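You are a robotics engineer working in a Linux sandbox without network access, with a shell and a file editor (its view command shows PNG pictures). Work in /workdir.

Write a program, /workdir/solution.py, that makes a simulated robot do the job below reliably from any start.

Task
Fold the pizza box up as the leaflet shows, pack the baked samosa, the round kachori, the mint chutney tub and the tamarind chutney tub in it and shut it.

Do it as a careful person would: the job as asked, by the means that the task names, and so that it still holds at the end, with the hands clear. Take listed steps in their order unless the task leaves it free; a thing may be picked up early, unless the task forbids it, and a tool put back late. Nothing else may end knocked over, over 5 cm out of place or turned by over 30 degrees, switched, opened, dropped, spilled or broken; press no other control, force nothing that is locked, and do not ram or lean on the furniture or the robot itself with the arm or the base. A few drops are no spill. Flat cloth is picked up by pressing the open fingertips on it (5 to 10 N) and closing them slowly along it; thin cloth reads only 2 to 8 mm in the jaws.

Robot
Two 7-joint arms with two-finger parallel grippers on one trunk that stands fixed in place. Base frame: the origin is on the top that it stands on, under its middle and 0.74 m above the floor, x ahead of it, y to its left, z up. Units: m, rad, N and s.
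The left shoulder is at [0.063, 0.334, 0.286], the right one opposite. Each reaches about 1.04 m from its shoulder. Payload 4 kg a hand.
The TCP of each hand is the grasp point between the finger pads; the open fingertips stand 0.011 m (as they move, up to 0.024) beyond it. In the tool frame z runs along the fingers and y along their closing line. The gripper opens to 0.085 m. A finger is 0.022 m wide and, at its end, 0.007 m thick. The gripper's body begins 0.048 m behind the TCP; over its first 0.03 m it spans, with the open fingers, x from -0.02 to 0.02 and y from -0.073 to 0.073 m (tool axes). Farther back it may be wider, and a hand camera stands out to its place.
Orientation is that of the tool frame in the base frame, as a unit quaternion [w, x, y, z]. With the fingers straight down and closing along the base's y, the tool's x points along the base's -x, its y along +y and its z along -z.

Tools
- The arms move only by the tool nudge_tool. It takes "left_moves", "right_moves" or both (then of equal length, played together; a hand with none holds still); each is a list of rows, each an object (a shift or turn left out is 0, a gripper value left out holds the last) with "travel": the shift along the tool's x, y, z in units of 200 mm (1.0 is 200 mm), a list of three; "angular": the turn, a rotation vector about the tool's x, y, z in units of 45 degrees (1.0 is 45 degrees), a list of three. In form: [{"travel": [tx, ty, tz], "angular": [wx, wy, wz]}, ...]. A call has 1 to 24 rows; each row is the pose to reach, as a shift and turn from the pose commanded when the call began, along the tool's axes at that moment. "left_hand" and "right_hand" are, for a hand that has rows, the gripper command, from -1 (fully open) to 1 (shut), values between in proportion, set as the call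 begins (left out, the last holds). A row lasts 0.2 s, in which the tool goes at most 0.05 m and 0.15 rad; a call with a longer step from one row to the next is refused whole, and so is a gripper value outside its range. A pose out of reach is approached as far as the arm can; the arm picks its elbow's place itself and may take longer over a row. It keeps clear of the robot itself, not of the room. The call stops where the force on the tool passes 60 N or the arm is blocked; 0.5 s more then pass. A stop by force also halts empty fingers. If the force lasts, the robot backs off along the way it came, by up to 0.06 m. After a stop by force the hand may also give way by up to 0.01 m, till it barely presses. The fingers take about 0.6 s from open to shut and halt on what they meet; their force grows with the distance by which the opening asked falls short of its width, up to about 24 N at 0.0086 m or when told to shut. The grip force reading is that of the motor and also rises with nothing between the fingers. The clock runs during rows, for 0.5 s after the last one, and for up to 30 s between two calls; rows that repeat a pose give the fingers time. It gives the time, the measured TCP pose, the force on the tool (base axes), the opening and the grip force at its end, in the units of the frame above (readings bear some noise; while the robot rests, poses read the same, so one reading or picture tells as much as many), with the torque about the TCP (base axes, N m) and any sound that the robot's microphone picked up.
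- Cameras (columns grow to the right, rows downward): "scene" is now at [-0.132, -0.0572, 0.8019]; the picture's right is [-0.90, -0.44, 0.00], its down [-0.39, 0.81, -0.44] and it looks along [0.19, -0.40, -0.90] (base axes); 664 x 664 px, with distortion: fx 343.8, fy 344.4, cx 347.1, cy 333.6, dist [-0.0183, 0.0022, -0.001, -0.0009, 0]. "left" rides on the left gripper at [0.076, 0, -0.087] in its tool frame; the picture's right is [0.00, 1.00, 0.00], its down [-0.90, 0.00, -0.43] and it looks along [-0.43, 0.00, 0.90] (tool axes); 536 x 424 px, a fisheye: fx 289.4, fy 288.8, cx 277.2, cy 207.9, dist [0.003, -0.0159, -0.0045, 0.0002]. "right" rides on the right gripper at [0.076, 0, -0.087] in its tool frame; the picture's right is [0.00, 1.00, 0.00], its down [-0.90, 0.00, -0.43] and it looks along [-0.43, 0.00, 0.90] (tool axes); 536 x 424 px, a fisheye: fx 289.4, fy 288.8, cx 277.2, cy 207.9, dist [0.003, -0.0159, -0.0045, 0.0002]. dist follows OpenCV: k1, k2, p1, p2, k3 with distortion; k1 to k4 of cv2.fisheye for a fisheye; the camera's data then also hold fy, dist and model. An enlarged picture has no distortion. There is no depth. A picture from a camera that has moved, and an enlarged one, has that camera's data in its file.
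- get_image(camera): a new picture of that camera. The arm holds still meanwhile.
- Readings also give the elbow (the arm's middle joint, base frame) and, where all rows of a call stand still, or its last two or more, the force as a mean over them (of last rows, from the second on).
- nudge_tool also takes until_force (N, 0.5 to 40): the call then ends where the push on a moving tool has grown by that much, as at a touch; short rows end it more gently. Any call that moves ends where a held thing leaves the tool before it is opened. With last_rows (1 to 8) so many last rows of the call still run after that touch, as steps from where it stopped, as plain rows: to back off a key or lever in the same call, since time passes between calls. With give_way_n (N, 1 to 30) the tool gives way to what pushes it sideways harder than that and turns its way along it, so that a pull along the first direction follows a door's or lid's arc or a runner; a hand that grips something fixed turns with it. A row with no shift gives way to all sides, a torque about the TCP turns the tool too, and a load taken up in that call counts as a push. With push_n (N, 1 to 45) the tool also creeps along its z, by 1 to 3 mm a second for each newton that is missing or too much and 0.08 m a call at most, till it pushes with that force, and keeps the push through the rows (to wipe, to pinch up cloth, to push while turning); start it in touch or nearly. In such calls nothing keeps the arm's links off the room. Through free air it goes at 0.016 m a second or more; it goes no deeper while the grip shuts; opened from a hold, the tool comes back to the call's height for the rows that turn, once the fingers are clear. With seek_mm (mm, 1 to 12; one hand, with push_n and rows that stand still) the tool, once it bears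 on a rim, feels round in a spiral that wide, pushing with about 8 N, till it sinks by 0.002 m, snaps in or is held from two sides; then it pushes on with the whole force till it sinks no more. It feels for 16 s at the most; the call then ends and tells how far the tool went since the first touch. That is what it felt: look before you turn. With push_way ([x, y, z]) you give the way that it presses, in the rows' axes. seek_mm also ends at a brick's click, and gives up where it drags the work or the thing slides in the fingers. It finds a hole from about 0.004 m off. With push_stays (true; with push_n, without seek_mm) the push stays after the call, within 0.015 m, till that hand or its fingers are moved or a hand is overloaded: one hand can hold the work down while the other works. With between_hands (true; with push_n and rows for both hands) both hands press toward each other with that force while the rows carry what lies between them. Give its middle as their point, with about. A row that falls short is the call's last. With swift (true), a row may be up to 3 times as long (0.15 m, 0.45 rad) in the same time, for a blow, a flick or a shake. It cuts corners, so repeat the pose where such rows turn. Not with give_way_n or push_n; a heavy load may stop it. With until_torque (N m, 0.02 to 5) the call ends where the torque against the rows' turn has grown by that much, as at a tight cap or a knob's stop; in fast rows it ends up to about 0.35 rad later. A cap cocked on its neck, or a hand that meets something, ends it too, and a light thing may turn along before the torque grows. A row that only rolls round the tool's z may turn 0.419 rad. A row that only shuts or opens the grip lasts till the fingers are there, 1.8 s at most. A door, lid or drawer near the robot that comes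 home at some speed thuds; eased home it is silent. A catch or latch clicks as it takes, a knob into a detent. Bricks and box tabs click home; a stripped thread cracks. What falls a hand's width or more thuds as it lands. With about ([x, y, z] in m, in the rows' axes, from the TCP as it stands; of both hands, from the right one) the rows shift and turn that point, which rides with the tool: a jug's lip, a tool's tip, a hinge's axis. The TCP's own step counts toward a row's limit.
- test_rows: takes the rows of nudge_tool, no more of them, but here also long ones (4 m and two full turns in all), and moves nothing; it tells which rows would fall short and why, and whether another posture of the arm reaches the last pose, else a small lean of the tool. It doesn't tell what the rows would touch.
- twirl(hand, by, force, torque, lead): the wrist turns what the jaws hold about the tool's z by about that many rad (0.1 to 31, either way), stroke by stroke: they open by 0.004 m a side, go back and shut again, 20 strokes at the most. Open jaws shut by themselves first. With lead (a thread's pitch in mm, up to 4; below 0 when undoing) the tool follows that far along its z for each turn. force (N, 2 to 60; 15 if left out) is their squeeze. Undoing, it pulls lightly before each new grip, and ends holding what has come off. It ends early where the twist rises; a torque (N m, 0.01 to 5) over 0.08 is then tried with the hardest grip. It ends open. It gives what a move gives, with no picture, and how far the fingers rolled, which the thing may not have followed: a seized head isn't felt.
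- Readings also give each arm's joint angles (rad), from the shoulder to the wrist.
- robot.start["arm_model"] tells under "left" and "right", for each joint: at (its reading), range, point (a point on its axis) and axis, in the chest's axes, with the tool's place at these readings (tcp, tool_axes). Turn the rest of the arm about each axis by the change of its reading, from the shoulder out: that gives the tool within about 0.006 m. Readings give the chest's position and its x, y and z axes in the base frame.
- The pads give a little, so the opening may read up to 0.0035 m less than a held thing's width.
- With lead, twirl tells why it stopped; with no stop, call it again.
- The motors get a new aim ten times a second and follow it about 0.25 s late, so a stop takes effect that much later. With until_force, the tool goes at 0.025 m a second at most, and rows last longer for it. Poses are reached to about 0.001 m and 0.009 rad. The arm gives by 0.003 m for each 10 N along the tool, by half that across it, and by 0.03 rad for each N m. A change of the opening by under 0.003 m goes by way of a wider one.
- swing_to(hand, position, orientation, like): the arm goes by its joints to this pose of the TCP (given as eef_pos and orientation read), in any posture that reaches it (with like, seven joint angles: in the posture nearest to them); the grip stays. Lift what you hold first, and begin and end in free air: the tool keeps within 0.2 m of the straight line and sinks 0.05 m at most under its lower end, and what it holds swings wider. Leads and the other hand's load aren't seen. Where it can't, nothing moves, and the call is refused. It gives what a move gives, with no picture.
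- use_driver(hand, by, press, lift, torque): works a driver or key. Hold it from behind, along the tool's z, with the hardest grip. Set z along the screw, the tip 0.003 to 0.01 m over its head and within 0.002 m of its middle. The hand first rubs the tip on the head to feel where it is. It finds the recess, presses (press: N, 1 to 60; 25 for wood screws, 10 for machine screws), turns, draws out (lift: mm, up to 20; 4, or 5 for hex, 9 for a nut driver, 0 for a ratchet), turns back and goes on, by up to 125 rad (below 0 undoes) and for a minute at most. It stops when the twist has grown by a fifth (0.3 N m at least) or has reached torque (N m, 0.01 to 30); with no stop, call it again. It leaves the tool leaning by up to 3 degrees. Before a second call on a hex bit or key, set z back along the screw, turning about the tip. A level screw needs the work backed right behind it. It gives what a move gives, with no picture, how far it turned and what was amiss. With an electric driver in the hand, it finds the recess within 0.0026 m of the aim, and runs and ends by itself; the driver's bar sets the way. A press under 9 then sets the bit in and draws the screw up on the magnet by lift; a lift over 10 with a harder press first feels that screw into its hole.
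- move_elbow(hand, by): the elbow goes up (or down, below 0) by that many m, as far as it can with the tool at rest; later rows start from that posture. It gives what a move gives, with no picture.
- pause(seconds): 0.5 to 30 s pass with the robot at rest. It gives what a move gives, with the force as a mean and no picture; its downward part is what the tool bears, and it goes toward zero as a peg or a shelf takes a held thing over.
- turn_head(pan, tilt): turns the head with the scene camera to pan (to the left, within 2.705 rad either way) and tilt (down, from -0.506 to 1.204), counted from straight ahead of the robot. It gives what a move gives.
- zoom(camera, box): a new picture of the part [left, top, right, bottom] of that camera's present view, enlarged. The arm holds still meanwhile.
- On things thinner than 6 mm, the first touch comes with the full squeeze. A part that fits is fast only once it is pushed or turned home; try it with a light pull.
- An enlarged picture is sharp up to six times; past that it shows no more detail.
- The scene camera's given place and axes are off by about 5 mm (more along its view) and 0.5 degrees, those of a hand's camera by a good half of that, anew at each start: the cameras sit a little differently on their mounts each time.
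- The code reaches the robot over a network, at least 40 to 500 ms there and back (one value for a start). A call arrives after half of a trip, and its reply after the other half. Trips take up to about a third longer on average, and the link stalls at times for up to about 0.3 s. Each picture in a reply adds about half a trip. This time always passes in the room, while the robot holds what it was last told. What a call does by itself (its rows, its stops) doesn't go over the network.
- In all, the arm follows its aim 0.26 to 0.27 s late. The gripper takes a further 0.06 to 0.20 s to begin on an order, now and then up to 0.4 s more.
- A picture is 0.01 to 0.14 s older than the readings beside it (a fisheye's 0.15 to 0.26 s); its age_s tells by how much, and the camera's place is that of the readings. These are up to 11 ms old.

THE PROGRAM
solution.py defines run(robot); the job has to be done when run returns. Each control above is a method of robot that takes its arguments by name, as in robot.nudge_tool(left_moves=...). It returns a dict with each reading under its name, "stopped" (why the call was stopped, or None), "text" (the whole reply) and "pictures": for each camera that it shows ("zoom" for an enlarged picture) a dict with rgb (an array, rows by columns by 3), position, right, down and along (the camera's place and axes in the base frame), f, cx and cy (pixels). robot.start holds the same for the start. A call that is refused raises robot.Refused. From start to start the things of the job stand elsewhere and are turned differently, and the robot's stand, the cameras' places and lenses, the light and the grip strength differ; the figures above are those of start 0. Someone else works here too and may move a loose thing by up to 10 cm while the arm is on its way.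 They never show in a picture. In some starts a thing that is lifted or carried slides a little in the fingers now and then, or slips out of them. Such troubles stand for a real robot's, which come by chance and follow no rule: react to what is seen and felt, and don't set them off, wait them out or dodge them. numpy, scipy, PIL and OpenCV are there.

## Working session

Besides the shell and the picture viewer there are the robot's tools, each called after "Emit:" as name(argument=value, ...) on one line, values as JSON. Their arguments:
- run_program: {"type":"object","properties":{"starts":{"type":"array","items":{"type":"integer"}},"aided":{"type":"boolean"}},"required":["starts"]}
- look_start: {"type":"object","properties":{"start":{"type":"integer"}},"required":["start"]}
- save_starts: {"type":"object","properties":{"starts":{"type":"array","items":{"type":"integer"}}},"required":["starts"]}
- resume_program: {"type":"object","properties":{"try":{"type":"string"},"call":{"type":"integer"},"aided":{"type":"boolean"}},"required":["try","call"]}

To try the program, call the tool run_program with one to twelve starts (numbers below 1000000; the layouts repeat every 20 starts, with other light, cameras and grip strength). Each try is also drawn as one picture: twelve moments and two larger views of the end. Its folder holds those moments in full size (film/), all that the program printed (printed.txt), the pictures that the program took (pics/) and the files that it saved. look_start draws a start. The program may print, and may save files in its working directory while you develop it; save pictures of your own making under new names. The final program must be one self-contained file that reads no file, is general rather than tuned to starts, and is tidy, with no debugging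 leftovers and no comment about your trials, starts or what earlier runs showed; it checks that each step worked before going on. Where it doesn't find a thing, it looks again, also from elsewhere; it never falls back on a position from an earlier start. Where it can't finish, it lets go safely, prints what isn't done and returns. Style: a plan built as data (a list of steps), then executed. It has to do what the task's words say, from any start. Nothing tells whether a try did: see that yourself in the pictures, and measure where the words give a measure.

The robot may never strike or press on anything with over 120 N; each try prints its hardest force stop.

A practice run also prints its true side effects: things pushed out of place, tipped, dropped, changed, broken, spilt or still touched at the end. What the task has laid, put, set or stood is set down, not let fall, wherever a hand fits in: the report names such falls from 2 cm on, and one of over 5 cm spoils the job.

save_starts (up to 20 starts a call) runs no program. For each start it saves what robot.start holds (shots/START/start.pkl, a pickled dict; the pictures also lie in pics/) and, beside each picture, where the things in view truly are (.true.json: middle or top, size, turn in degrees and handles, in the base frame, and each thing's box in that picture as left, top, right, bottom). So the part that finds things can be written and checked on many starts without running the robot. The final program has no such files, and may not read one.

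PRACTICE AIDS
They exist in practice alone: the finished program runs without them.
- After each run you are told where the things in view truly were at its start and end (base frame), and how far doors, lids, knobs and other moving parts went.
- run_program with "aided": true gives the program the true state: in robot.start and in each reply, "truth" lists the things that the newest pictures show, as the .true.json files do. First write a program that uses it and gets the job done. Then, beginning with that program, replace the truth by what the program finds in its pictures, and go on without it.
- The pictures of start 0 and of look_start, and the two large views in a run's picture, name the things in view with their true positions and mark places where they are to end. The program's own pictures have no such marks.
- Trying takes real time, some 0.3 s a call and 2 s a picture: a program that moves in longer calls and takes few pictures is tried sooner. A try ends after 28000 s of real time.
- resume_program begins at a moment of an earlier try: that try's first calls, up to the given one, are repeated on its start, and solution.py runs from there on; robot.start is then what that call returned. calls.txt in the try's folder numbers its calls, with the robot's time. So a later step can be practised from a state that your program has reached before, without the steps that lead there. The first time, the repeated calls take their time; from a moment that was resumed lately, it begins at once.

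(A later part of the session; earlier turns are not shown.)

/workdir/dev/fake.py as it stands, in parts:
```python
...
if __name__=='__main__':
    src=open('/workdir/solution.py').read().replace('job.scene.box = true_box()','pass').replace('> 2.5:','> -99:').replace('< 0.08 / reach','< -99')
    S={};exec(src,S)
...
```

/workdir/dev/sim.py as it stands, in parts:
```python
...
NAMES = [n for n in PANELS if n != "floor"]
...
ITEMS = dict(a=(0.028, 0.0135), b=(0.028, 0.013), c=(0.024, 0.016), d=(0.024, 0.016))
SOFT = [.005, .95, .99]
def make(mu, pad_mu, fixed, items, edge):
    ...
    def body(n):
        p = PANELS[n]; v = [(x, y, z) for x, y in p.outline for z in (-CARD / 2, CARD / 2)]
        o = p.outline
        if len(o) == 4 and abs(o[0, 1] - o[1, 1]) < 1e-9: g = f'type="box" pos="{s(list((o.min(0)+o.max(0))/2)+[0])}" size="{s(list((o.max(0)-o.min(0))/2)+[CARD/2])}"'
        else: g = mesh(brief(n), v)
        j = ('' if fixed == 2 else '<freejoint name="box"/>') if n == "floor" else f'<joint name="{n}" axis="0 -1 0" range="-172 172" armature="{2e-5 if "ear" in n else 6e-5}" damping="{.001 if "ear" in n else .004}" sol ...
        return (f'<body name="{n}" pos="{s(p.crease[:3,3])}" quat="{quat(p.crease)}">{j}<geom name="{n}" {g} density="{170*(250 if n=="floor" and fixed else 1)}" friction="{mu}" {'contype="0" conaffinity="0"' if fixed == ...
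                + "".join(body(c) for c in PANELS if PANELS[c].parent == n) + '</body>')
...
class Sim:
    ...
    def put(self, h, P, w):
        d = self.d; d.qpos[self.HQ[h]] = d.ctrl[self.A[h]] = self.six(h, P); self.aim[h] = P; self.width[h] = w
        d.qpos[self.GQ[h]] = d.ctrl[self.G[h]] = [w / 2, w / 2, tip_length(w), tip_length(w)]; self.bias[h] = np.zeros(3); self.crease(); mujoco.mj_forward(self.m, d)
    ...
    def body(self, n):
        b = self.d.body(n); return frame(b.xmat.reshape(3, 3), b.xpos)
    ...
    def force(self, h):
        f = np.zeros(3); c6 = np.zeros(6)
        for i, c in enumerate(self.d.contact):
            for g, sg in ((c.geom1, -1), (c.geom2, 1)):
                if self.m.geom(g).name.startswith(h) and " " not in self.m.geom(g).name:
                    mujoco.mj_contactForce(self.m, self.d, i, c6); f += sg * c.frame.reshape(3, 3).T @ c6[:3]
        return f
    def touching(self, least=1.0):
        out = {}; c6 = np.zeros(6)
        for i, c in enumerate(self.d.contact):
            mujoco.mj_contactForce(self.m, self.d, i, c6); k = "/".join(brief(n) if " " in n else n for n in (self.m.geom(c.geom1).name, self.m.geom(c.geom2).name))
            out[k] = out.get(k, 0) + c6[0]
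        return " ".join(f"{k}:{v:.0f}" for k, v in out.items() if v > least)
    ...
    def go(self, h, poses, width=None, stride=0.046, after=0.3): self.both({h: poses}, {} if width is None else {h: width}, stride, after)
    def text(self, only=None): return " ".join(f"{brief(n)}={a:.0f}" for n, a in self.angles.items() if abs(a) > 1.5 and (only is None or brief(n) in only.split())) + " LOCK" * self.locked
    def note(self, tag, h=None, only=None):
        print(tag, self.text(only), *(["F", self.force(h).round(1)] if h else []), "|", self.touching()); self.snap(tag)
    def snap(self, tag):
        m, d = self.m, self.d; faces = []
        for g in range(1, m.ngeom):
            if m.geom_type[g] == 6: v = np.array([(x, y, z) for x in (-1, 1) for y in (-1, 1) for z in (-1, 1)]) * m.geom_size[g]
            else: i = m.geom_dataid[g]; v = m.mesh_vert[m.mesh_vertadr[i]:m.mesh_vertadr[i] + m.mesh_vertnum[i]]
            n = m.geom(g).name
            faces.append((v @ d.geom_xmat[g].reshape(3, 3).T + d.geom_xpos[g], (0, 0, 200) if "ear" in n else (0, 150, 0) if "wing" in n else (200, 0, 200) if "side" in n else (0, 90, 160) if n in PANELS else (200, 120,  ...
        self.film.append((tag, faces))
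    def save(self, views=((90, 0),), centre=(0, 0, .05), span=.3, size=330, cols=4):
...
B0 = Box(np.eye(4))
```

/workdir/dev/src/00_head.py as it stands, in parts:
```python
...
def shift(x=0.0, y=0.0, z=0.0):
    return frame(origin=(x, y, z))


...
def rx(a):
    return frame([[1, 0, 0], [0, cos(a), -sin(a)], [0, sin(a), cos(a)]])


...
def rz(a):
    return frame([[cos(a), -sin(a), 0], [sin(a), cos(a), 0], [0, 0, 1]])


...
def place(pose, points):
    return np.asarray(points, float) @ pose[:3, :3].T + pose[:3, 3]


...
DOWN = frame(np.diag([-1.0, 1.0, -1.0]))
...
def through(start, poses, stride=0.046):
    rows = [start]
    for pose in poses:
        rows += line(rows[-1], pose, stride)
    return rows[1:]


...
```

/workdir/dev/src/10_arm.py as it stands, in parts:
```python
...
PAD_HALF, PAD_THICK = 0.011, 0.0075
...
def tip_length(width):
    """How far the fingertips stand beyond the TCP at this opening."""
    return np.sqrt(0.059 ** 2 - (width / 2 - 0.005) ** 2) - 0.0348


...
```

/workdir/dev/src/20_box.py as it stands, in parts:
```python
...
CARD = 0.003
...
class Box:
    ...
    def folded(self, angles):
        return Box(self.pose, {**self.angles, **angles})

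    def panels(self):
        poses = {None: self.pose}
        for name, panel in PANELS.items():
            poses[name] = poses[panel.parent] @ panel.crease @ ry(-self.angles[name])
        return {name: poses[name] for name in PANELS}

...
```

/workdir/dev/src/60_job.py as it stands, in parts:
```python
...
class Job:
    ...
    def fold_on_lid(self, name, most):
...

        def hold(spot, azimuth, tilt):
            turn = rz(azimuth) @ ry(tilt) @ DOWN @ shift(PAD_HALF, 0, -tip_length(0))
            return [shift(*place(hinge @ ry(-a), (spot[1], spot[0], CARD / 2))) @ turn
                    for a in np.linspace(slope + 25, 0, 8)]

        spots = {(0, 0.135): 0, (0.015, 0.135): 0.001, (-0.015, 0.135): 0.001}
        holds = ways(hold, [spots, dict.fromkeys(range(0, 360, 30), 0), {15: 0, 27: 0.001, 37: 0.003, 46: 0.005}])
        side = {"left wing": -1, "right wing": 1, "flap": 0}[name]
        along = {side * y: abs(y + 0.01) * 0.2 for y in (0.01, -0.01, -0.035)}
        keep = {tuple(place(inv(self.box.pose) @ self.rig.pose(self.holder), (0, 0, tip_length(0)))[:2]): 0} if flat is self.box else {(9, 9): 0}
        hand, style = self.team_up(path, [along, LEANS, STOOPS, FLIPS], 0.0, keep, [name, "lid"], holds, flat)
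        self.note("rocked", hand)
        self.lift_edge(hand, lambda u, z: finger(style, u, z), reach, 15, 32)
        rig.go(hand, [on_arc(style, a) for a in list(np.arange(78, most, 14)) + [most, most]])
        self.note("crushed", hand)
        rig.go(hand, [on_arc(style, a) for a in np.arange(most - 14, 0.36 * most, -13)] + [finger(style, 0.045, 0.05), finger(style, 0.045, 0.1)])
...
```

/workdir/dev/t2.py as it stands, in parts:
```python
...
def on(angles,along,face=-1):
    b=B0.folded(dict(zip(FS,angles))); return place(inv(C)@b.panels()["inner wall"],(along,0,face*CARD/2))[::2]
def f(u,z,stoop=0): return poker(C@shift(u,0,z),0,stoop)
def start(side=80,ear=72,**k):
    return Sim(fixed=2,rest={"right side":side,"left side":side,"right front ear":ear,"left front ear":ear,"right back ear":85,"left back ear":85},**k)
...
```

```bash
cd /workdir; sed -i "s/.replace('> 2.5:','> -99:')/.replace('force > 0.9 \* push','True')/" dev/fake.py; cd /tmp; time python3 /workdir/dev/fake.py 3
```

```text
start 3
-- drag
-- fold_side right side
  team ('right', (0, 0, 0, 1)) holder [-0.035 -0.008 -0.004] [-0.23  0.39  0.89] cpu 1.9
-- fold_side left side
  team ('left', (-0.03, 12, 0, 1)) holder [ 0.002  0.004 -0.002] [ 0.52 -0.3   0.8 ] cpu 5.8
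-- carry_box
-- fold_ear right back ear
  team ('left', ((10, 0), 1)) holder [-0.009 -0.055 -0.006] [ 0.22 -0.13  0.97] cpu 2.0
-- fold_ear left back ear
  team ('left', ((10, 0), 1)) holder [-0.009 -0.055 -0.006] [ 0.22 -0.13  0.97] cpu 0.2
-- fold_ear left front ear
  team ('right', ((30, 10), 1)) holder [ 0.     0.049 -0.006] [-0.    0.26  0.97] cpu 0.9
-- fold_ear right front ear
  team ('right', ((10, 0), 1)) holder [ 0.     0.049 -0.006] [-0.    0.26  0.97] cpu 0.2
-- roll_front
  team ('right', (0, 0, 0, 1)) holder [ 0.008  0.045 -0.004] [-0.39  0.23  0.89] cpu 0.8
time 215.59999999999812
real	0m10.829s
user	0m17.069s
sys	0m0.645s
```

Emit:
run_program(starts=[3,23], aided=true)

```text
start 3: the program ran to its end; ended at 44 s after 27 calls; force stops 1, the hardest at 64 N; side effects: home box right side is still touched; picture: runs/033_start3/film.png
truly, at the start (base frame, m): pizza box middle [0.246, -0.214, 0.002], turned -4.0 degrees; baked samosa middle [0.037, 0.167, 0.013], turned -169.0 degrees; pizza box inside top [0.246, -0.212, 0.003], turned -4.0 degrees; round kachori middle [0.287, 0.276, 0.014], turned 102.0 degrees; mint chutney tub middle [0.167, 0.204, 0.016], turned -11.0 degrees; tamarind chutney tub middle [0.356, 0.193, 0.016], turned -114.0 degrees; pizza box right lid wing middle [0.369, 0.021, 0.002], turned to 0.0 degrees (shut 90.0, open 0.0); pizza box right back ear middle [0.371, -0.1, 0.002], turned to 0.0 degrees (shut 90.0, open 0.0); pizza box lid middle [0.262, 0.025, 0.002], turned to 0.0 degrees (shut 90.0, open 0.0); pizza box back wall middle [0.254, -0.092, 0.002], turned to -0.0 degrees (shut 90.0, open 0.0); pizza box lid flap middle [0.27, 0.137, 0.002], turned to 0.0 degrees (shut 90.0,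 open 0.0); pizza box right side middle [0.363, -0.222, 0.002], turned to 0.0 degrees (shut 90.0, open 0.0); pizza box left lid wing middle [0.156, 0.036, 0.002], turned to 0.0 degrees (shut 90.0, open 0.0); pizza box left back ear middle [0.137, -0.084, 0.002], turned to 0.0 degrees (shut 90.0, open 0.0); pink cone lid middle [0.295, 0.425, 0.01], turned 90.0 degrees; brown cone lid middle [0.295, 0.515, 0.01], turned 90.0 degrees
truly, at the end (base frame, m): pizza box middle [0.306, -0.233, 0.002], turned 0.0 degrees; baked samosa middle [0.037, 0.167, 0.013], turned -169.0 degrees; pizza box inside top [0.306, -0.231, 0.003], turned 0.0 degrees; round kachori middle [0.287, 0.276, 0.014], turned 102.0 degrees; mint chutney tub middle [0.167, 0.204, 0.016], turned -11.0 degrees; tamarind chutney tub middle [0.356, 0.193, 0.016], turned -114.0 degrees; pizza box right side middle [0.376, -0.233, 0.016], turned to 146.8 degrees (shut 90.0, open 0.0); pizza box right back ear middle [0.385, -0.116, 0.029], turned to -34.3 degrees (shut 90.0, open 0.0); pizza box right front ear middle [0.385, -0.35, 0.029], turned to -34.3 degrees (shut 90.0, open 0.0); pizza box back wall middle [0.306, -0.11, 0.002], turned to 0.0 degrees (shut 90.0, open 0.0); pizza box front wall middle [0.305, -0.355, 0.002], turned to 0.1 degrees (shut 90.0, open 0.0); pizza box left side middle [0.188, -0.232, 0.002], turned to 0.2 degrees (shut 90.0, open 0.0); pizza box wall top middle [0.305, -0.384, 0.002], turned to -0.0 degrees (shut 90.0, open 0.0); pizza box left front ear middle [0.188, -0.355, 0.002], turned to 0.0 degrees (shut 90.0, open 0.0); pizza box left back ear middle [0.189, -0.111, 0.002], turned to 0.2 degrees (shut 90.0, open 0.0); pizza box inner wall middle [0.305, -0.412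, 0.002], turned to -0.0 degrees (shut 90.0, open 0.0)
truly, parts that move: pizza box right lid wing turns from 90 (shut) to 0 (open) degrees: 0 at the start, 0 to 0 on the way, 0 at the end; pizza box right back ear turns from 90 (shut) to 0 (open) degrees: 0 at the start, -34.3 to 0.2 on the way, -34.3 at the end; pizza box lid turns from 90 (shut) to 0 (open) degrees: 0 at the start, 0 to 0 on the way, 0 at the end; pizza box back wall turns from 90 (shut) to 0 (open) degrees: -0 at the start, -0 to 0.1 on the way, 0 at the end; pizza box lid flap turns from 90 (shut) to 0 (open) degrees: 0 at the start, 0 to 0 on the way, 0 at the end; pizza box right side turns from 90 (shut) to 0 (open) degrees: 0 at the start, 0 to 146.8 on the way, 146.8 at the end; pizza box left lid wing turns from 90 (shut) to 0 (open) degrees: 0 at the start, 0 to 0 on the way, 0 at the end; pizza box left back ear turns from 90 (shut) to 0 (open) degrees: 0 at the start, 0 to 0.2 on the way, 0.2 at the end
-- drag
17s pressed:  | off [ 0. -0.] 0.0 tilt 0 F [ 0.4  3.  11.3] H 0.2 w 0.0 
19s dragged:  | off [ 62.107 -13.701] 4.0 tilt 0 F [-5.   2.1 11.1] H -0.6 w 0.0 
20s off:  | off [-39.3235   3.2649] 4.0 tilt 0 F [-1.   0.2  0. ] H -0.5 w 0.0 
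-- fold_side right side
  team ('right', (0, 0, 0, 1)) holder [-0.036 -0.008  0.008] [-0.24  0.43  0.87] cpu 1.0
35s caught: rs=3 | off [ 0. -2.] 0.0 tilt 0 F [14.3  0.2  0.5] H 40.8 w 0.0 0.0502 0.0095 -0.0045 
37s scrubbed: rs=12 | off [ 0. -2.] 0.0 tilt 0 F [ 0.  -0.1  0.6] H 39.2 w 0.0 
40s lifted: rs=66 | off [ 0. -2.] 0.0 tilt 0 F [ 3.4  0.1 -1.7] H 41.1 w 0.0 
FAILED the right hand did not arrive: stopped in row 8 (right hand): the force on the tool passed its limit at 64 N (the readings are from after the stop); the commanded pose is now the measured one
44s end: rs=147 rfe=-34 rbe=-34 | off [-2. -2.] 0.0 tilt 0 F [0.9 1.1 4.3] H -0.7 w 0.0

start 23: the program ran to its end; ended at 230 s after 130 calls; force stops 0; side effects: none; picture: runs/033_start23/film.png
truly, at the start (base frame, m): pizza box middle [0.246, -0.214, 0.002], turned -4.0 degrees; baked samosa middle [0.037, 0.167, 0.013], turned -169.0 degrees; pizza box inside top [0.246, -0.212, 0.003], turned -4.0 degrees; round kachori middle [0.287, 0.276, 0.014], turned 102.0 degrees; mint chutney tub middle [0.167, 0.204, 0.016], turned -11.0 degrees; tamarind chutney tub middle [0.356, 0.193, 0.016], turned -114.0 degrees; pizza box right back ear middle [0.371, -0.1, 0.002], turned to 0.0 degrees (shut 90.0, open 0.0); pizza box right lid wing middle [0.369, 0.021, 0.002], turned to 0.0 degrees (shut 90.0, open 0.0); pizza box right side middle [0.363, -0.222, 0.002], turned to 0.0 degrees (shut 90.0, open 0.0); pizza box back wall middle [0.254, -0.092, 0.002], turned to -0.0 degrees (shut 90.0, open 0.0); pizza box lid middle [0.262, 0.025, 0.002], turned to 0.0 degrees (shut 90.0, open 0.0); pink cone lid middle [0.295, 0.425, 0.01], turned 90.0 degrees; pizza box lid flap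 middle [0.27, 0.137, 0.002], turned to 0.0 degrees (shut 90.0, open 0.0); pizza box right front ear middle [0.354, -0.344, 0.002], turned to -0.0 degrees (shut 90.0, open 0.0); brown cone lid middle [0.295, 0.515, 0.01], turned 90.0 degrees; rose kulfi cone middle [0.19, 0.34, 0.056], turned 90.0 degrees
truly, at the end (base frame, m): pizza box middle [0.349, -0.24, 0.002], turned 0.0 degrees; baked samosa middle [0.037, 0.167, 0.013], turned -169.0 degrees; pizza box inside top [0.349, -0.238, 0.003], turned 0.0 degrees; round kachori middle [0.287, 0.276, 0.014], turned 102.0 degrees; mint chutney tub middle [0.167, 0.204, 0.016], turned -11.0 degrees; tamarind chutney tub middle [0.356, 0.193, 0.016], turned -114.0 degrees; pizza box inner wall middle [0.348, -0.349, 0.064], turned to 34.4 degrees (shut 90.0, open 0.0); pizza box left back ear middle [0.286, -0.142, 0.027], turned to 81.4 degrees (shut 90.0, open 0.0); pizza box right back ear middle [0.412, -0.143, 0.027], turned to 82.4 degrees (shut 90.0, open 0.0); pizza box back wall middle [0.349, -0.118, 0.002], turned to 0.0 degrees (shut 90.0, open 0.0); pizza box wall top middle [0.348, -0.369, 0.044], turned to 54.3 degrees (shut 90.0, open 0.0); pizza box front wall middle [0.348, -0.353, 0.021], turned to 50.0 degrees (shut 90.0, open 0.0); pizza box left side middle [0.257, -0.24, 0.027], turned to 90.1 degrees (shut 90.0, open 0.0); pizza box right front ear middle [0.411, -0.335, 0.027], turned to 87.3 degrees (shut 90.0, open 0.0); pizza box left front ear middle [0.286, -0.334, 0.027], turned to 87.3 degrees (shut 90.0, open 0.0); pizza box right side middle [0.44, -0.24, 0.027], turned to 90.1 degrees (shut 90.0, open 0.0)
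truly, parts that move: pizza box right back ear turns from 90 (shut) to 0 (open) degrees: 0 at the start, -78.8 to 160.9 on the way, 82.4 at the end; pizza box right lid wing turns from 90 (shut) to 0 (open) degrees: 0 at the start, 0 to 0 on the way, 0 at the end; pizza box right side turns from 90 (shut) to 0 (open) degrees: 0 at the start, 0 to 162.1 on the way, 90.1 at the end; pizza box back wall turns from 90 (shut) to 0 (open) degrees: -0 at the start, -0 to 0.5 on the way, 0 at the end; pizza box lid turns from 90 (shut) to 0 (open) degrees: 0 at the start, -0.3 to 0 on the way, -0.3 at the end; pizza box lid flap turns from 90 (shut) to 0 (open) degrees: 0 at the start, 0 to 0 on the way, 0 at the end; pizza box right front ear turns from 90 (shut) to 0 (open) degrees: -0 at the start, -78.9 to 159.7 on the way, 87.3 at the end; pizza box inner wall turns from 90 (shut) to 0 (open) degrees: 0 at the start, 0 to 65.4 on the way, 34.4 at the end
05] [0.24 0.02 0.97] cpu 0.2
197s swept: rs=86 rfe=160 rbe=82 ls=84 lfe=82 lbe=82 | off [0. 0.] 0.0 tilt 0 F [-0.5 -1.1  1.1] H 43.9 w 0.0002 
201s released: rs=86 rfe=82 rbe=82 ls=84 lfe=82 lbe=82 | off [0. 0.] 0.0 tilt 0 F [-0.5  0.1 -1. ] H 43.8 w 0.0002 
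-- roll_front
  team ('right', (0, 0, 0, 1)) holder [-0.01   0.06   0.005] [0.24 0.02 0.97] cpu 0.2
206s caught: rs=86 rfe=82 rbe=82 ls=84 lfe=82 lbe=82 | off [0. 0.] 0.0 tilt 0 F [ -2.4 -15.5   2.5] H 44.8 w 0.0002 0.1064 0.0074 -0.0038 
209s scrubbed: wt=3 rs=86 rfe=82 rbe=82 ls=84 lfe=82 lbe=82 | off [0. 0.] 0.0 tilt 0 F [-0.8  1.2  5.5] H 44.2 w 0.0002 
211s lifted: fw=54 wt=14 iw=10 rs=86 rfe=84 rbe=82 ls=84 lfe=83 lbe=82 | off [0. 0.] 0.0 tilt 0 F [ 0.6 -3.8  2.5] H 43.8 w 0.0002 
213s (-20, 92): fw=91 wt=16 iw=11 rs=86 rfe=91 rbe=82 ls=84 lfe=91 lbe=82 | off [0. 0.] 0.0 tilt 0 F [ 0.7 -3.3  0.1] H 44.9 w 0.0002 
214s (-38, 82): fw=91 wt=39 iw=13 rs=86 rfe=94 rbe=82 ls=84 lfe=93 lbe=82 | off [0. 0.] 0.0 tilt 0 F [-0.6 -3.5  1.4] H 43.8 w 0.0002 
216s (-44, 64): fw=91 wt=61 iw=13 rs=86 rfe=94 rbe=82 ls=85 lfe=95 lbe=82 | off [0. 0.] 0.0 tilt 0 F [ 1.5 -1.1  3.5] H 43.6 w 0.0002 
217s (-50, 46): fw=91 wt=82 iw=20 rs=88 rfe=96 rbe=82 ls=88 lfe=96 lbe=82 | off [0. 0.] 0.0 tilt 0 F [ 1.2 -1.7  9.4] H 43.5 w 0.0002 
218s (-68, 36): fw=90 wt=95 iw=15 rs=90 rfe=92 rbe=82 ls=90 lfe=91 lbe=82 | off [0. 0.] 0.0 tilt 0 F [0.3 0.2 2.1] H 44.0 w 0.0002 
219s (-55, 20): fw=90 wt=98 iw=40 rs=90 rfe=90 rbe=82 ls=90 lfe=90 lbe=82 | off [0. 0.] 0.0 tilt 0 F [-0.2  4.9  1.4] H 44.1 w 0.0002 
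220s (-39, 10): fw=90 wt=97 iw=61 rs=90 rfe=90 rbe=82 ls=90 lfe=90 lbe=82 | off [0. 0.] 0.0 tilt 0 F [-1.1 10.9  8.7] H 43.9 w 0.0002 
222s (-30, 10): fw=89 wt=96 iw=64 rs=90 rfe=90 rbe=82 ls=90 lfe=90 lbe=82 | off [ 0. -3.] 0.0 tilt 0 F [ 0.9 20.8  9.3] H 41.5 w 0.0002 
222s (-26, 10): fw=89 wt=96 iw=64 rs=90 rfe=90 rbe=82 ls=90 lfe=90 lbe=82 | off [ 0. -5.] 0.0 tilt 0 F [ 1.6 23.9  8.8] H 40.1 w 0.0002 
224s (-22, 10): fw=89 wt=95 iw=65 rs=90 rfe=90 rbe=82 ls=90 lfe=90 lbe=82 | off [ 0. -8.] 0.0 tilt 0 F [ 1.4 26.6  8.5] H 38.8 w 0.0002 
225s back: fw=86 wt=82 iw=48 rs=90 rfe=89 rbe=82 ls=90 lfe=89 lbe=82 | off [ 0. -8.] 0.0 tilt 0 F [-1.3  0.1  1.2] H 39.6 w 0.0002 
226s released: fw=51 wt=54 iw=34 rs=90 rfe=87 rbe=82 ls=90 lfe=87 lbe=82 | off [ 0. -8.] 0.0 tilt 0 F [ 0.1 -0.3 -0.1] H 39.8 w 0.0002 
230s end: fw=50 wt=54 iw=34 rs=90 rfe=87 rbe=82 ls=90 lfe=87 lbe=81 | off [0. 7.] 0.0 tilt 0 F [ 0.   0.1 -0.1] H 0.3 w 0.0002
```

```bash
cd /workdir; cat runs/033_start23/printed.txt | head -48 | cut -c1-170; tail -30 runs/033_start23/calls.txt | cut -c1-100; tail -8 runs/033_start3/log.txt
```

```text
-- drag
17s pressed:  | off [ 0. -0.] 0.0 tilt 0 F [-0.6  2.5  8.6] H 0.2 w 0.0 
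19s dragged:  | off [ 57.9773 -11.9849] 4.0 tilt 0 F [-2.9  1.2  8.8] H 0.7 w 0.0 
21s off:  | off [-43.3835   3.9834] 4.0 tilt 0 F [ 0.2  0.7 -0.1] H -0.8 w 0.0 
-- fold_side right side
  team ('right', (0, 0, 0, 1)) holder [-0.034 -0.011  0.007] [-0.24  0.42  0.88] cpu 0.9
36s caught: rs=2 | off [ 0. -1.] 0.0 tilt 0 F [15.3  0.6 -0.9] H 39.4 w 0.0002 0.0499 0.0119 -0.0045 
38s scrubbed: rs=10 | off [-1. -1.] 0.0 tilt 0 F [ 0.  -0.1  0.1] H 39.5 w 0.0002 
41s lifted: rs=65 | off [-1. -1.] 0.0 tilt 0 F [ 4.8 -2.1  0.4] H 39.3 w 0.0002 
50s pressed: rs=162 rfe=-79 rbe=-79 | off [-1. -2.] 0.0 tilt 0 F [ 7.5 -1.4 36.7] H 38.5 w 0.0002 
54s released: rs=96 rfe=-44 rbe=-44 | off [-1. -2.] 0.0 tilt 0 F [ 0.6  0.5 -0.1] H 39.2 w 0.0002 
-- fold_side left side
  team ('left', (-0.03, 0, 0, -1)) holder [ 0.009 -0.022  0.01 ] [ 0.   -0.74  0.67] cpu 4.6
77s caught: rs=96 rfe=-44 rbe=-44 | off [1. 2.] 0.0 tilt 0 F [-17.1   0.1   4.7] H 41.0 w 0.0 0.0499 0.013 -0.0025 
80s scrubbed: rs=96 rfe=-44 rbe=-44 ls=4 | off [3. 2.] -1.0 tilt 0 F [0.9 1.1 4.3] H 42.5 w 0.0 
82s lifted: rs=96 rfe=-44 rbe=-44 ls=60 | off [3. 2.] -1.0 tilt 0 F [-7.9 -1.1  4. ] H 42.4 w 0.0 
92s pressed: rs=96 rfe=-44 rbe=-44 ls=162 lfe=-79 lbe=-79 | off [3. 2.] -1.0 tilt 0 F [-14.3   9.   29. ] H 41.2 w 0.0 
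96s released: rs=96 rfe=-44 rbe=-44 ls=96 lfe=-44 lbe=-44 | off [3. 2.] -1.0 tilt 0 F [-0.7  0.5 -0.5] H 42.7 w 0.0 
-- carry_box
110s carried: rs=90 rfe=-44 rbe=-44 ls=95 lfe=-44 lbe=-44 | off [ 4. -1.] 0.0 tilt 0 F [ 0.7 -0.5  0.1] H 0.4 w 0.0398 
-- fold_ear right back ear
  team ('left', ((10, 0), 1)) holder [-0.05  -0.059  0.005] [ 0.25 -0.    0.97] cpu 1.0
140s swept: rs=85 rfe=-44 rbe=161 ls=95 lfe=-44 lbe=-44 | off [0. 0.] 0.0 tilt 0 F [-0.3  0.5  1.9] H 44.0 w 0.0 
144s released: rs=85 rfe=-44 rbe=83 ls=95 lfe=-44 lbe=-44 | off [0. 0.] 0.0 tilt 0 F [-0.7  0.7  0.3] H 44.8 w 0.0 
-- fold_ear left back ear
  team ('left', ((10, 0), 1)) holder [-0.05  -0.059  0.005] [ 0.25 -0.    0.97] cpu 0.2
154s swept: rs=85 rfe=-44 rbe=83 ls=85 lfe=-44 lbe=159 | off [0. 0.] 0.0 tilt 0 F [0.1 0.8 1. ] H 43.4 w 0.0 
158s released: rs=85 rfe=-44 rbe=83 ls=85 lfe=-44 lbe=82 | off [0. 0.] 0.0 tilt 0 F [ 0.2 -0.1 -0.6] H 45.0 w 0.0 
-- fold_ear left front ear
  team ('right', ((30, 10), 1)) holder [-0.01   0.059  0.005] [0.24 0.02 0.97] cpu 0.9
183s swept: rs=85 rfe=-44 rbe=82 ls=84 lfe=159 lbe=82 | off [ 0. -1.] 0.0 tilt 0 F [ 0.2  0.5 -0.7] H 45.4 w 0.0002 
187s released: rs=85 rfe=-44 rbe=82 ls=84 lfe=82 lbe=82 | off [ 1. -1.] 0.0 tilt 0 F [0.  0.4 0.3] H 44.6 w 0.0002 
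-- fold_ear right front ear
  team ('right', ((10, 0), 1)) holder [-0.011  0.06   0.005] [0.24 0.02 0.97] cpu 0.2
197s swept: rs=86 rfe=160 rbe=82 ls=84 lfe=82 lbe=82 | off [0. 0.] 0.0 tilt 0 F [-0.5 -1.1  1.1] H 43.9 w 0.0002 
201s released: rs=86 rfe=82 rbe=82 ls=84 lfe=82 lbe=82 | off [0. 0.] 0.0 tilt 0 F [-0.5  0.1 -1. ] H 43.8 w 0.0002 
-- roll_front
  team ('right', (0, 0, 0, 1)) holder [-0.01   0.06   0.005] [0.24 0.02 0.97] cpu 0.2
206s caught: rs=86 rfe=82 rbe=82 ls=84 lfe=82 lbe=82 | off [0. 0.] 0.0 tilt 0 F [ -2.4 -15.5   2.5] H 44.8 w 0.0002 0.1064 0.0074 -0.0038 
209s scrubbed: wt=3 rs=86 rfe=82 rbe=82 ls=84 lfe=82 lbe=82 | off [0. 0.] 0.0 tilt 0 F [-0.8  1.2  5.5] H 44.2 w 0.0002 
211s lifted: fw=54 wt=14 iw=10 rs=86 rfe=84 rbe=82 ls=84 lfe=83 lbe=82 | off [0. 0.] 0.0 tilt 0 F [ 0.6 -3.8  2.5] H 43.8 w 0.0002 
213s (-20, 92): fw=91 wt=16 iw=11 rs=86 rfe=91 rbe=82 ls=84 lfe=91 lbe=82 | off [0. 0.] 0.0 tilt 0 F [ 0.7 -3.3  0.1] H 44.9 w 0.0002 
214s (-38, 82): fw=91 wt=39 iw=13 rs=86 rfe=94 rbe=82 ls=84 lfe=93 lbe=82 | off [0. 0.] 0.0 tilt 0 F [-0.6 -3.5  1.4] H 43.8 w 0.0002 
216s (-44, 64): fw=91 wt=61 iw=13 rs=86 rfe=94 rbe=82 ls=85 lfe=95 lbe=82 | off [0. 0.] 0.0 tilt 0 F [ 1.5 -1.1  3.5] H 43.6 w 0.0002 
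217s (-50, 46): fw=91 wt=82 iw=20 rs=88 rfe=96 rbe=82 ls=88 lfe=96 lbe=82 | off [0. 0.] 0.0 tilt 0 F [ 1.2 -1.7  9.4] H 43.5 w 0.0002 
218s (-68, 36): fw=90 wt=95 iw=15 rs=90 rfe=92 rbe=82 ls=90 lfe=91 lbe=82 | off [0. 0.] 0.0 tilt 0 F [0.3 0.2 2.1] H 44.0 w 0.0002 
219s (-55, 20): fw=90 wt=98 iw=40 rs=90 rfe=90 rbe=82 ls=90 lfe=90 lbe=82 | off [0. 0.] 0.0 tilt 0 F [-0.2  4.9  1.4] H 44.1 w 0.0002 
220s (-39, 10): fw=90 wt=97 iw=61 rs=90 rfe=90 rbe=82 ls=90 lfe=90 lbe=82 | off [0. 0.] 0.0 tilt 0 F [-1.1 10.9  8.7] H 43.9 w 0.0002 
101 208.8 s get_image
102 211.3 s nudge_tool
103 211.4 s get_image
104 213.3 s nudge_tool
105 213.4 s get_image
106 214.5 s nudge_tool
107 214.7 s get_image
108 215.7 s nudge_tool
109 215.8 s get_image
110 216.9 s nudge_tool
111 217.0 s get_image
112 218.1 s nudge_tool
113 218.2 s get_image
114 219.3 s nudge_tool
115 219.4 s get_image
116 220.5 s nudge_tool
117 220.6 s get_image
118 221.5 s nudge_tool
119 221.6 s get_image
120 222.5 s nudge_tool
121 222.6 s get_image
122 223.5 s nudge_tool
123 223.7 s get_image
124 225.1 s nudge_tool
125 225.2 s get_image
126 226.5 s nudge_tool
127 226.6 s get_image
128 228.5 s nudge_tool
129 230.1 s move_elbow
130 230.2 s get_image
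33.3 rt4.0 nudge r n5  tip [160.1  -1.4  -1.2] F [0.5 0.  0.6] O [-1.3  3.4 41.1] w 0.0 q [ 0.62  0.76  0.57  1.96 -0.68  0.63  0.39] 
34.7 rt4.7 nudge r n4  tip [153.3  -0.5   0.4] F [14.3  0.2  0.5] O [-1.2  4.1 40.8] w 0.0 q [ 0.63  0.73  0.56  2.01 -0.71  0.57  0.42] 
37.2 rt6.8 nudge r n9  tip [157.5   1.7  -3.4] F [ 0.  -0.1  0.6] O [-0.5  2.7 39.2] w 0.0 q [ 0.62  0.76  0.56  1.97 -0.69  0.61  0.4 ] 
39.7 rt6.6 nudge r n9  tip [124.1   1.1  38.3] F [ 3.4  0.1 -1.7] O [-2.   3.  41.1] w 0.0 q [ 0.71  0.62  0.64  2.07 -0.62  0.64  0.36] 
42.2 rt6.8 nudge r n8  tip [69.7  1.7 23.5] F [ 1.1 -0.4  6.4] O [-0.5  0.9  1.7] w 0.0 q [ 0.71  0.57  0.56  2.26 -0.73  0.46  0.44] stopped in row 8 (right hand): the force on the tool passed its limit 
       stops so far: 1, the hardest at 64 N / stopped in row 8 (right hand): the force on the tool passed its limit at 64 N (the readings are from after the stop); the commanded pose is now the measured one
44.0 rt4.4 nudge l n6  tip [-32.9 -12.6 113.1] F [ 1.2 -0.1 -0.7] O [0.9 1.1 4.3] w 0.0 q [ 1.36  0.6   0.14  1.79  0.08  0.25 -0.3 ] 
       stops so far: 1, the hardest at 64 N
```

```bash
cd /workdir/dev; cat t2.py; python3 - <<'E'
s=open('sim.py').read()
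s=s.replace('''        return (f'<body name="{n}" pos=''','''        x = ("".join(f'<geom name="tab {k}" type="box" pos="{(TAB+.048)/2} {y} 0" size="{(TAB-.048)/2} .017 .0015" mass="1e-5" contype="4" conaffinity="0" friction="{mu}"/>' for k, y in (("a", .05), ("b", -.05))) if n == "inner wall" else
             f'<geom name="slot plate" type="box" pos="0 {-.0878+.04} 0" size=".08 .04 .0015" mass="1e-5" contype="0" conaffinity="4" friction="{mu}"/>' if n == "floor" else "")
        j += x
        return (f'<body name="{n}" pos=''')
s=s.replace('SOFT = [','TAB = .052\nSOFT = [')
open('sim.py','w').write(s)
E
cat > t11.py <<'E'
from t2 import *
P=[(12,90),(-20,92),(-38,82),(-44,64),(-50,46),(-68,36),(-55,20),(-39,10),(-30,10),(-26,10),(-22,10),(-18,10),(-14,10)]
for mu in (.5,.65):
    s=start(85,82,mu=mu,pad_mu=.7,now={"front wall":54,"wall top":14,"inner wall":10})
    s.put("right",f(*on((53,14,10),.04)),0)
    for p in P: s.go("right",[f(*np.array(p)/1000)],stride=.012); s.note(p,"right",O)
E
python3 t11.py
```

```text
from sim import *
import sim,sys
FS=("front wall", "wall top", "inner wall")
C=B0.crease("front wall")
def on(angles,along,face=-1):
    b=B0.folded(dict(zip(FS,angles))); return place(inv(C)@b.panels()["inner wall"],(along,0,face*CARD/2))[::2]
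def f(u,z,stoop=0): return poker(C@shift(u,0,z),0,stoop)
def start(side=80,ear=72,**k):
    return Sim(fixed=2,rest={"right side":side,"left side":side,"right front ear":ear,"left front ear":ear,"right back ear":85,"left back ear":85},**k)
O="fw wt iw rs rfe"
def lift(s,edge=.1067,lean=.0055,scrub=20,down=-.003):
    def arc(inward,sink,angles): return [f((edge-inward)*cos(a),max((edge-inward)*sin(a)-sink,down)) for a in angles]
    s.put("right",f(edge+.009,.004),0)
    s.go("right",[f(edge+.009,down)]); s.go("right",[f(edge-.004,down)],stride=.006); s.note("caught","right",O)
    s.go("right",arc(lean,.002,scrub*np.array([0,.2,.45,.7,1])));s.note("scrub","right",O)
    s.go("right",arc(lean,.002,scrub*np.array([1,.65]))+[f(edge+.004,.3*edge*sin(scrub)),f(edge+.005,down)]);s.note("back","right",O)
    s.go("right",[f(edge,down)]+arc(.7*lean,.0045,(0,8,14,21))+arc(.5*lean,.0045,(30,41,53,65)));s.note("lifted","right",O)
if __name__=="__main__":
    s=start(75,70); lift(s)
    strip=lambda *st:[f(*on(a,.035)) for a in st]
    s.go("right",strip((70,10,10),(82,10,10),(92,12,12),(94,26,14),(94,40,14),(92,52,13)));s.note("up","right",O)
    s.go("right",strip((89,63,12),(86,74,11),(86,84,10),(86,84,10)));s.note("over","right",O)
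    s.go("right",strip((78,75,8),(68,65,5),(56,54,2),(45,42,0),(38,33,0))+[f(.05,.12)]);s.note("rel","right",O)
    s.save(centre=(0,-.12,.06),span=.22)
(12, 90) fw=73 wt=12 iw=11 rs=84 rfe=88 F [ 0.  -2.7  2.2] | rightppad/iw:1 rightmpad/iw:1
(-20, 92) fw=90 wt=15 iw=12 rs=84 rfe=91 F [ 0.  -3.8 -0.1] | fw/rfe:3 fw/lfe:3 rightppad/iw:2 rightmpad/iw:2
(-38, 82) fw=91 wt=32 iw=17 rs=84 rfe=100 F [ 0.  -4.9  1.5] | fw/rfe:5 fw/lfe:5 rightppad/iw:2 rightmpad/iw:2
(-44, 64) fw=90 wt=57 iw=18 rs=85 rfe=92 F [-0.   0.   4.8] | rightppad/iw:2 rightmpad/iw:2
(-50, 46) fw=90 wt=79 iw=18 rs=87 rfe=94 F [ 0.  -4.2  9.5] | fw/rfe:5 fw/lfe:5 wt/rfe:4 wt/lfe:4 rightppad/iw:4 rightmpad/iw:4
(-68, 36) fw=90 wt=92 iw=17 rs=88 rfe=90 F [ 0.  -1.3  5. ] | fw/rfe:2 fw/lfe:1 rightppad/iw:2 rightmpad/iw:2
(-55, 20) fw=89 wt=106 iw=30 rs=90 rfe=90 F [-0.   3.1  4.2] | fw/rfe:1 fw/lfe:1 wt/rfe:3 wt/lfe:3 rightppad/iw:3 rightmpad/iw:3
(-39, 10) fw=89 wt=105 iw=52 rs=90 rfe=90 F [-0.  11.4  6.7] | sp/ta:4 sp/tb:4 iw/rfe:4 iw/lfe:4 rightppad/iw:7 rightmpad/iw:7
(-30, 10) fw=88 wt=94 iw=69 rs=90 rfe=90 F [-0.  22.1  8. ] | sp/ta:8 sp/tb:8 fw/rfe:1 fw/lfe:1 iw/rfe:7 iw/lfe:7 rightppad/iw:12 rightmpad/iw:12
(-26, 10) fw=88 wt=87 iw=78 rs=90 rfe=90 F [-0.  25.9  8.3] | sp/ta:11 sp/tb:11 iw/rfe:8 iw/lfe:8 rightppad/iw:14 rightmpad/iw:14
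(-22, 10) fw=88 wt=81 iw=88 rs=90 rfe=90 F [-0.  29.   7.3] | sp/ta:13 sp/tb:13 fw/rfe:1 fw/lfe:1 iw/rfe:8 iw/lfe:8 rightppad/iw:15 rightmpad/iw:15
(-18, 10) fw=88 wt=74 iw=99 rs=90 rfe=90 F [-0.  30.3  6.5] | sp/ta:15 sp/tb:15 fw/rfe:1 fw/lfe:1 iw/rfe:8 iw/lfe:8 rightppad/iw:15 rightmpad/iw:15
(-14, 10) fw=88 wt=78 iw=99 rs=90 rfe=90 LOCK F [-0.  35.7  5.6] | sp/ta:283 sp/tb:283 fw/rfe:4 fw/lfe:4 iw/rfe:57 iw/lfe:57 rightppad/iw:18 rightmpad/iw:18
(12, 90) fw=73 wt=12 iw=11 rs=84 rfe=88 F [ 0.  -2.7  2.2] | rightppad/iw:1 rightmpad/iw:1
(-20, 92) fw=90 wt=15 iw=12 rs=84 rfe=91 F [ 0.  -3.8 -0.1] | fw/rfe:3 fw/lfe:3 rightppad/iw:2 rightmpad/iw:2
(-38, 82) fw=91 wt=32 iw=17 rs=84 rfe=101 F [-0.  -4.9  1.5] | fw/rfe:5 fw/lfe:5 rightppad/iw:2 rightmpad/iw:2
(-44, 64) fw=90 wt=56 iw=19 rs=85 rfe=93 F [0.  0.  4.8] | rightppad/iw:2 rightmpad/iw:2
(-50, 46) fw=90 wt=76 iw=21 rs=86 rfe=94 F [ 0.  -4.3 10.4] | fw/rfe:5 fw/lfe:5 wt/rfe:6 wt/lfe:6 rightppad/iw:5 rightmpad/iw:5
(-68, 36) fw=90 wt=91 iw=18 rs=88 rfe=90 F [ 0.  -1.3  5. ] | fw/rfe:2 fw/lfe:1 rightppad/iw:2 rightmpad/iw:2
(-55, 20) fw=90 wt=96 iw=40 rs=89 rfe=90 F [-0.   3.2  4. ] | fw/rfe:2 fw/lfe:2 wt/rfe:2 wt/lfe:2 rightppad/iw:3 rightmpad/iw:3
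(-39, 10) fw=88 wt=99 iw=60 rs=89 rfe=90 F [-0.   9.   6.2] | sp/ta:3 sp/tb:3 fw/rfe:2 fw/lfe:2 iw/rfe:3 iw/lfe:3 rightppad/iw:5 rightmpad/iw:5
(-30, 10) fw=88 wt=93 iw=69 rs=89 rfe=90 F [-0.  22.5  8.3] | sp/ta:8 sp/tb:8 fw/rfe:5 fw/lfe:5 iw/rfe:6 iw/lfe:6 rightppad/iw:12 rightmpad/iw:12
(-26, 10) fw=88 wt=87 iw=78 rs=89 rfe=90 F [ 0.  26.3  8.2] | sp/ta:9 sp/tb:9 fw/rfe:6 fw/lfe:6 iw/rfe:7 iw/lfe:7 rightppad/iw:14 rightmpad/iw:14
(-22, 10) fw=88 wt=81 iw=88 rs=89 rfe=90 F [-0.  30.6  6.5] | sp/ta:11 sp/tb:11 fw/rfe:4 fw/lfe:4 iw/rfe:8 iw/lfe:8 rightppad/iw:16 rightmpad/iw:16
(-18, 10) fw=88 wt=76 iw=95 rs=89 rfe=90 F [-0.  33.7  6.5] | sp/ta:13 sp/tb:13 fw/rfe:4 fw/lfe:4 iw/rfe:9 iw/lfe:9 rightppad/iw:17 rightmpad/iw:17
(-14, 10) fw=89 wt=72 iw=104 rs=89 rfe=90 F [-0.  32.   6.4] | sp/ta:16 sp/tb:16 iw/rfe:8 iw/lfe:8 rightppad/iw:16 rightmpad/iw:16
```

```bash
cd /workdir/dev; cat > t12.py <<'E'
from t2 import *
import sys
H=[(12,90),(-20,92),(-38,82),(-44,64),(-50,46),(-68,36),(-56,18)]
for name,T in dict(flat=[(-39,10),(-8,10)],rise=[(-42,6),(-36,6),(-12,20)],rise2=[(-42,5),(-37,5),(-15,26)],rise3=[(-42,5),(-34,5),(-24,16),(-8,22)],high=[(-42,8),(-36,8),(-24,20),(-8,26)]).items():
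  out=[]
  for seed in range(6):
    r=np.random.default_rng(seed); off=r.normal(0,.0015,2)
    s=start(85,82,mu=r.uniform(.55,.75),pad_mu=r.uniform(.55,.75),err=.001,seed=seed,now={"front wall":54,"wall top":14,"inner wall":10})
    s.put("right",f(*on((53,14,10),.04)),0)
    s.go("right",[f(*np.array(p)/1000+off) for p in H],stride=.02); F=[]
    for P in through(s.aim["right"],[f(*np.array(p)/1000+off) for p in T],.002):
        s.go("right",[P],after=.01)
        if s.locked: break
        F.append(s.force("right"))
    F=np.array(F); out.append("%d Fy%2.0f Fz%3.0f u%3.0f"%(s.locked,F[:,1].max(),F[:,2].min(),-(P[1,3]+.0965+.011)*-1000*-1))
  print(name," | ".join(out))
E
time python3 t12.py
```

```text
flat 1 Fy35 Fz  2 u-14 | 1 Fy35 Fz  1 u-11 | 1 Fy43 Fz -0 u-10 | 1 Fy39 Fz  4 u-11 | 1 Fy36 Fz  2 u -9 | 1 Fy35 Fz  3 u-13
rise 1 Fy27 Fz-10 u-17 | 1 Fy30 Fz -4 u-15 | 1 Fy32 Fz-10 u-15 | 1 Fy29 Fz -1 u-18 | 1 Fy27 Fz-10 u-16 | 1 Fy23 Fz-11 u-18
rise2 1 Fy26 Fz-10 u-18 | 1 Fy25 Fz-11 u-19 | 1 Fy28 Fz-11 u-17 | 1 Fy25 Fz -9 u-19 | 1 Fy29 Fz-12 u-16 | 1 Fy27 Fz-11 u-19
rise3 1 Fy25 Fz-10 u-18 | 1 Fy27 Fz -8 u-16 | 1 Fy29 Fz-10 u-17 | 1 Fy26 Fz -4 u-19 | 1 Fy30 Fz-12 u-16 | 1 Fy23 Fz-10 u-18
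high 1 Fy28 Fz-11 u-15 | 1 Fy24 Fz-12 u-16 | 1 Fy30 Fz-12 u-15 | 1 Fy25 Fz -7 u-19 | 1 Fy32 Fz-13 u-14 | 1 Fy30 Fz-10 u-16
real	0m20.075s
user	0m20.056s
sys	0m0.095s
```

```bash
cd /workdir/dev; cat > t13.py <<'E'
from sim import *
import sys,time
TRAY={n:90 for n in NAMES if "side" in n or n in ("front wall","wall top","inner wall")}
def start(bw=50,lid=0,fl=60,wing=96,mass=.15,**k):
    rest={**TRAY,**{n:83 for n in NAMES if "ear" in n},"back wall":bw,"lid":lid,"flap":fl,"left wing":wing,"right wing":wing}
    return Sim(rest=rest,now={"left front ear":90,"right front ear":90},locked=True,items=mass,**k)
def on_flap(bw,lid,fl,s):
    P=B0.folded({"back wall":bw,"lid":lid,"flap":fl}).panels()["flap"]
    return place(P,(s,0,-CARD/2)),-P[:3,2]
def tipat(p,n,stoop=0):
    R=rx(stoop)@rz(90)@DOWN; ax=R[:3,0]
    return shift(*(p+PAD_HALF*np.clip(ax@n*3,-1,1)*ax))@R@shift(z=-tip_length(0))
def at(y,z,stoop=0): return shift(0,y,z)@rx(stoop)@rz(90)@DOWN@shift(z=-tip_length(0))
O="bw l fl rw lw rbe"
def N(s,tag,h="right"):
    b=s.body("floor"); print(tag,s.text(O),"box",(b[:3,3]*1000).round(1),"tilt %.1f"%np.degrees(np.arcsin(b[2,1])),"F",s.force(h).round(1),"|"," ".join(x for x in s.touching(.3).split() if "table" not in x and "floor" not in x)); s.snap(tag)
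if __name__=="__main__":
    t0=time.time(); s=start(mu=.65,pad_mu=.65)
    p,n=on_flap(50,0,60,.02); s.put("right",tipat(p+.02*n,n),0)
    for T in (55,70,85,100,115,130,145,155):
        bw=min(90,50+(T-50)*.68); s.go("right",[tipat(*on_flap(bw,T-bw,60+min(15,(T-50)*.25),.024))],stride=.025,after=.1); N(s,T)
    s.put("left",at(.0965+.0015+.011+.002,.03,-10),0)
    for T,fl in ((156,90),(158,102),(163,102),(168,100),(170,99)):
        s.go("right",[tipat(*on_flap(90,T-90,fl,.028))],stride=.012,after=.1); N(s,(T,fl))
    P=s.aim["right"]; s.go("right",[shift(0,-.02,.005)@P,shift(0,-.02,.07)@P]); N(s,"off")
    s.go("right",[at(-.07,.12),at(-.07,.052)],stride=.02); N(s,"pressed")
    s.go("right",[at(-.07,.12)]); s.go("left",[at(.14,.1)],after=1); N(s,"end")
    s.save(centre=(0,.05,.12),span=.42,cols=6,size=270); print(time.time()-t0)
E
python3 t13.py
```

```text
55 bw=41 l=-2 fl=60 rbe=86 rw=96 lw=96 LOCK box [0.  0.  1.5] tilt -0.0 F [0. 0. 0.] | 
70 bw=41 l=-2 fl=60 rbe=86 rw=96 lw=96 LOCK box [0.  0.  1.5] tilt -0.0 F [0. 0. 0.] | 
85 bw=41 l=-2 fl=60 rbe=86 rw=96 lw=96 LOCK box [0.  0.  1.5] tilt -0.0 F [0. 0. 0.] | 
100 bw=41 l=-2 fl=60 rbe=86 rw=96 lw=96 LOCK box [0.  0.  1.5] tilt -0.0 F [0. 0. 0.] | 
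115 bw=41 l=-2 fl=60 rbe=86 rw=96 lw=96 LOCK box [0.  0.  1.5] tilt -0.0 F [0. 0. 0.] | 
130 bw=41 l=-2 fl=60 rbe=86 rw=96 lw=96 LOCK box [0.  0.  1.5] tilt -0.0 F [0. 0. 0.] | 
145 bw=41 l=-2 fl=60 rbe=86 rw=96 lw=96 LOCK box [0.  0.  1.5] tilt -0.0 F [0. 0. 0.] | 
155 bw=41 l=-2 fl=60 rbe=86 rw=96 lw=96 LOCK box [0.  0.  1.5] tilt -0.0 F [0. 0. 0.] | 
(156, 90) bw=41 l=-2 fl=60 rbe=86 rw=96 lw=96 LOCK box [0.  0.  1.5] tilt -0.0 F [0. 0. 0.] | 
(158, 102) bw=41 l=-2 fl=60 rbe=86 rw=96 lw=96 LOCK box [0.  0.  1.5] tilt -0.0 F [0. 0. 0.] | 
(163, 102) bw=41 l=-2 fl=60 rbe=86 rw=96 lw=96 LOCK box [0.  0.  1.5] tilt -0.0 F [0. 0. 0.] | 
(168, 100) bw=41 l=-2 fl=60 rbe=86 rw=96 lw=96 LOCK box [0.  0.  1.5] tilt -0.0 F [0. 0. 0.] | 
(170, 99) bw=41 l=-2 fl=60 rbe=86 rw=96 lw=96 LOCK box [0.  0.  1.5] tilt -0.0 F [0. 0. 0.] | 
off bw=41 l=-2 fl=60 rbe=86 rw=96 lw=96 LOCK box [0.  0.  1.5] tilt -0.0 F [0. 0. 0.] | 
pressed bw=41 l=-2 fl=60 rbe=86 rw=96 lw=96 LOCK box [0.  0.  1.5] tilt -0.0 F [0. 0. 0.] | 
end bw=41 l=-2 fl=60 rbe=86 rw=96 lw=96 LOCK box [0.  0.  1.5] tilt -0.0 F [0. 0. 0.] | 
1.117764949798584
```

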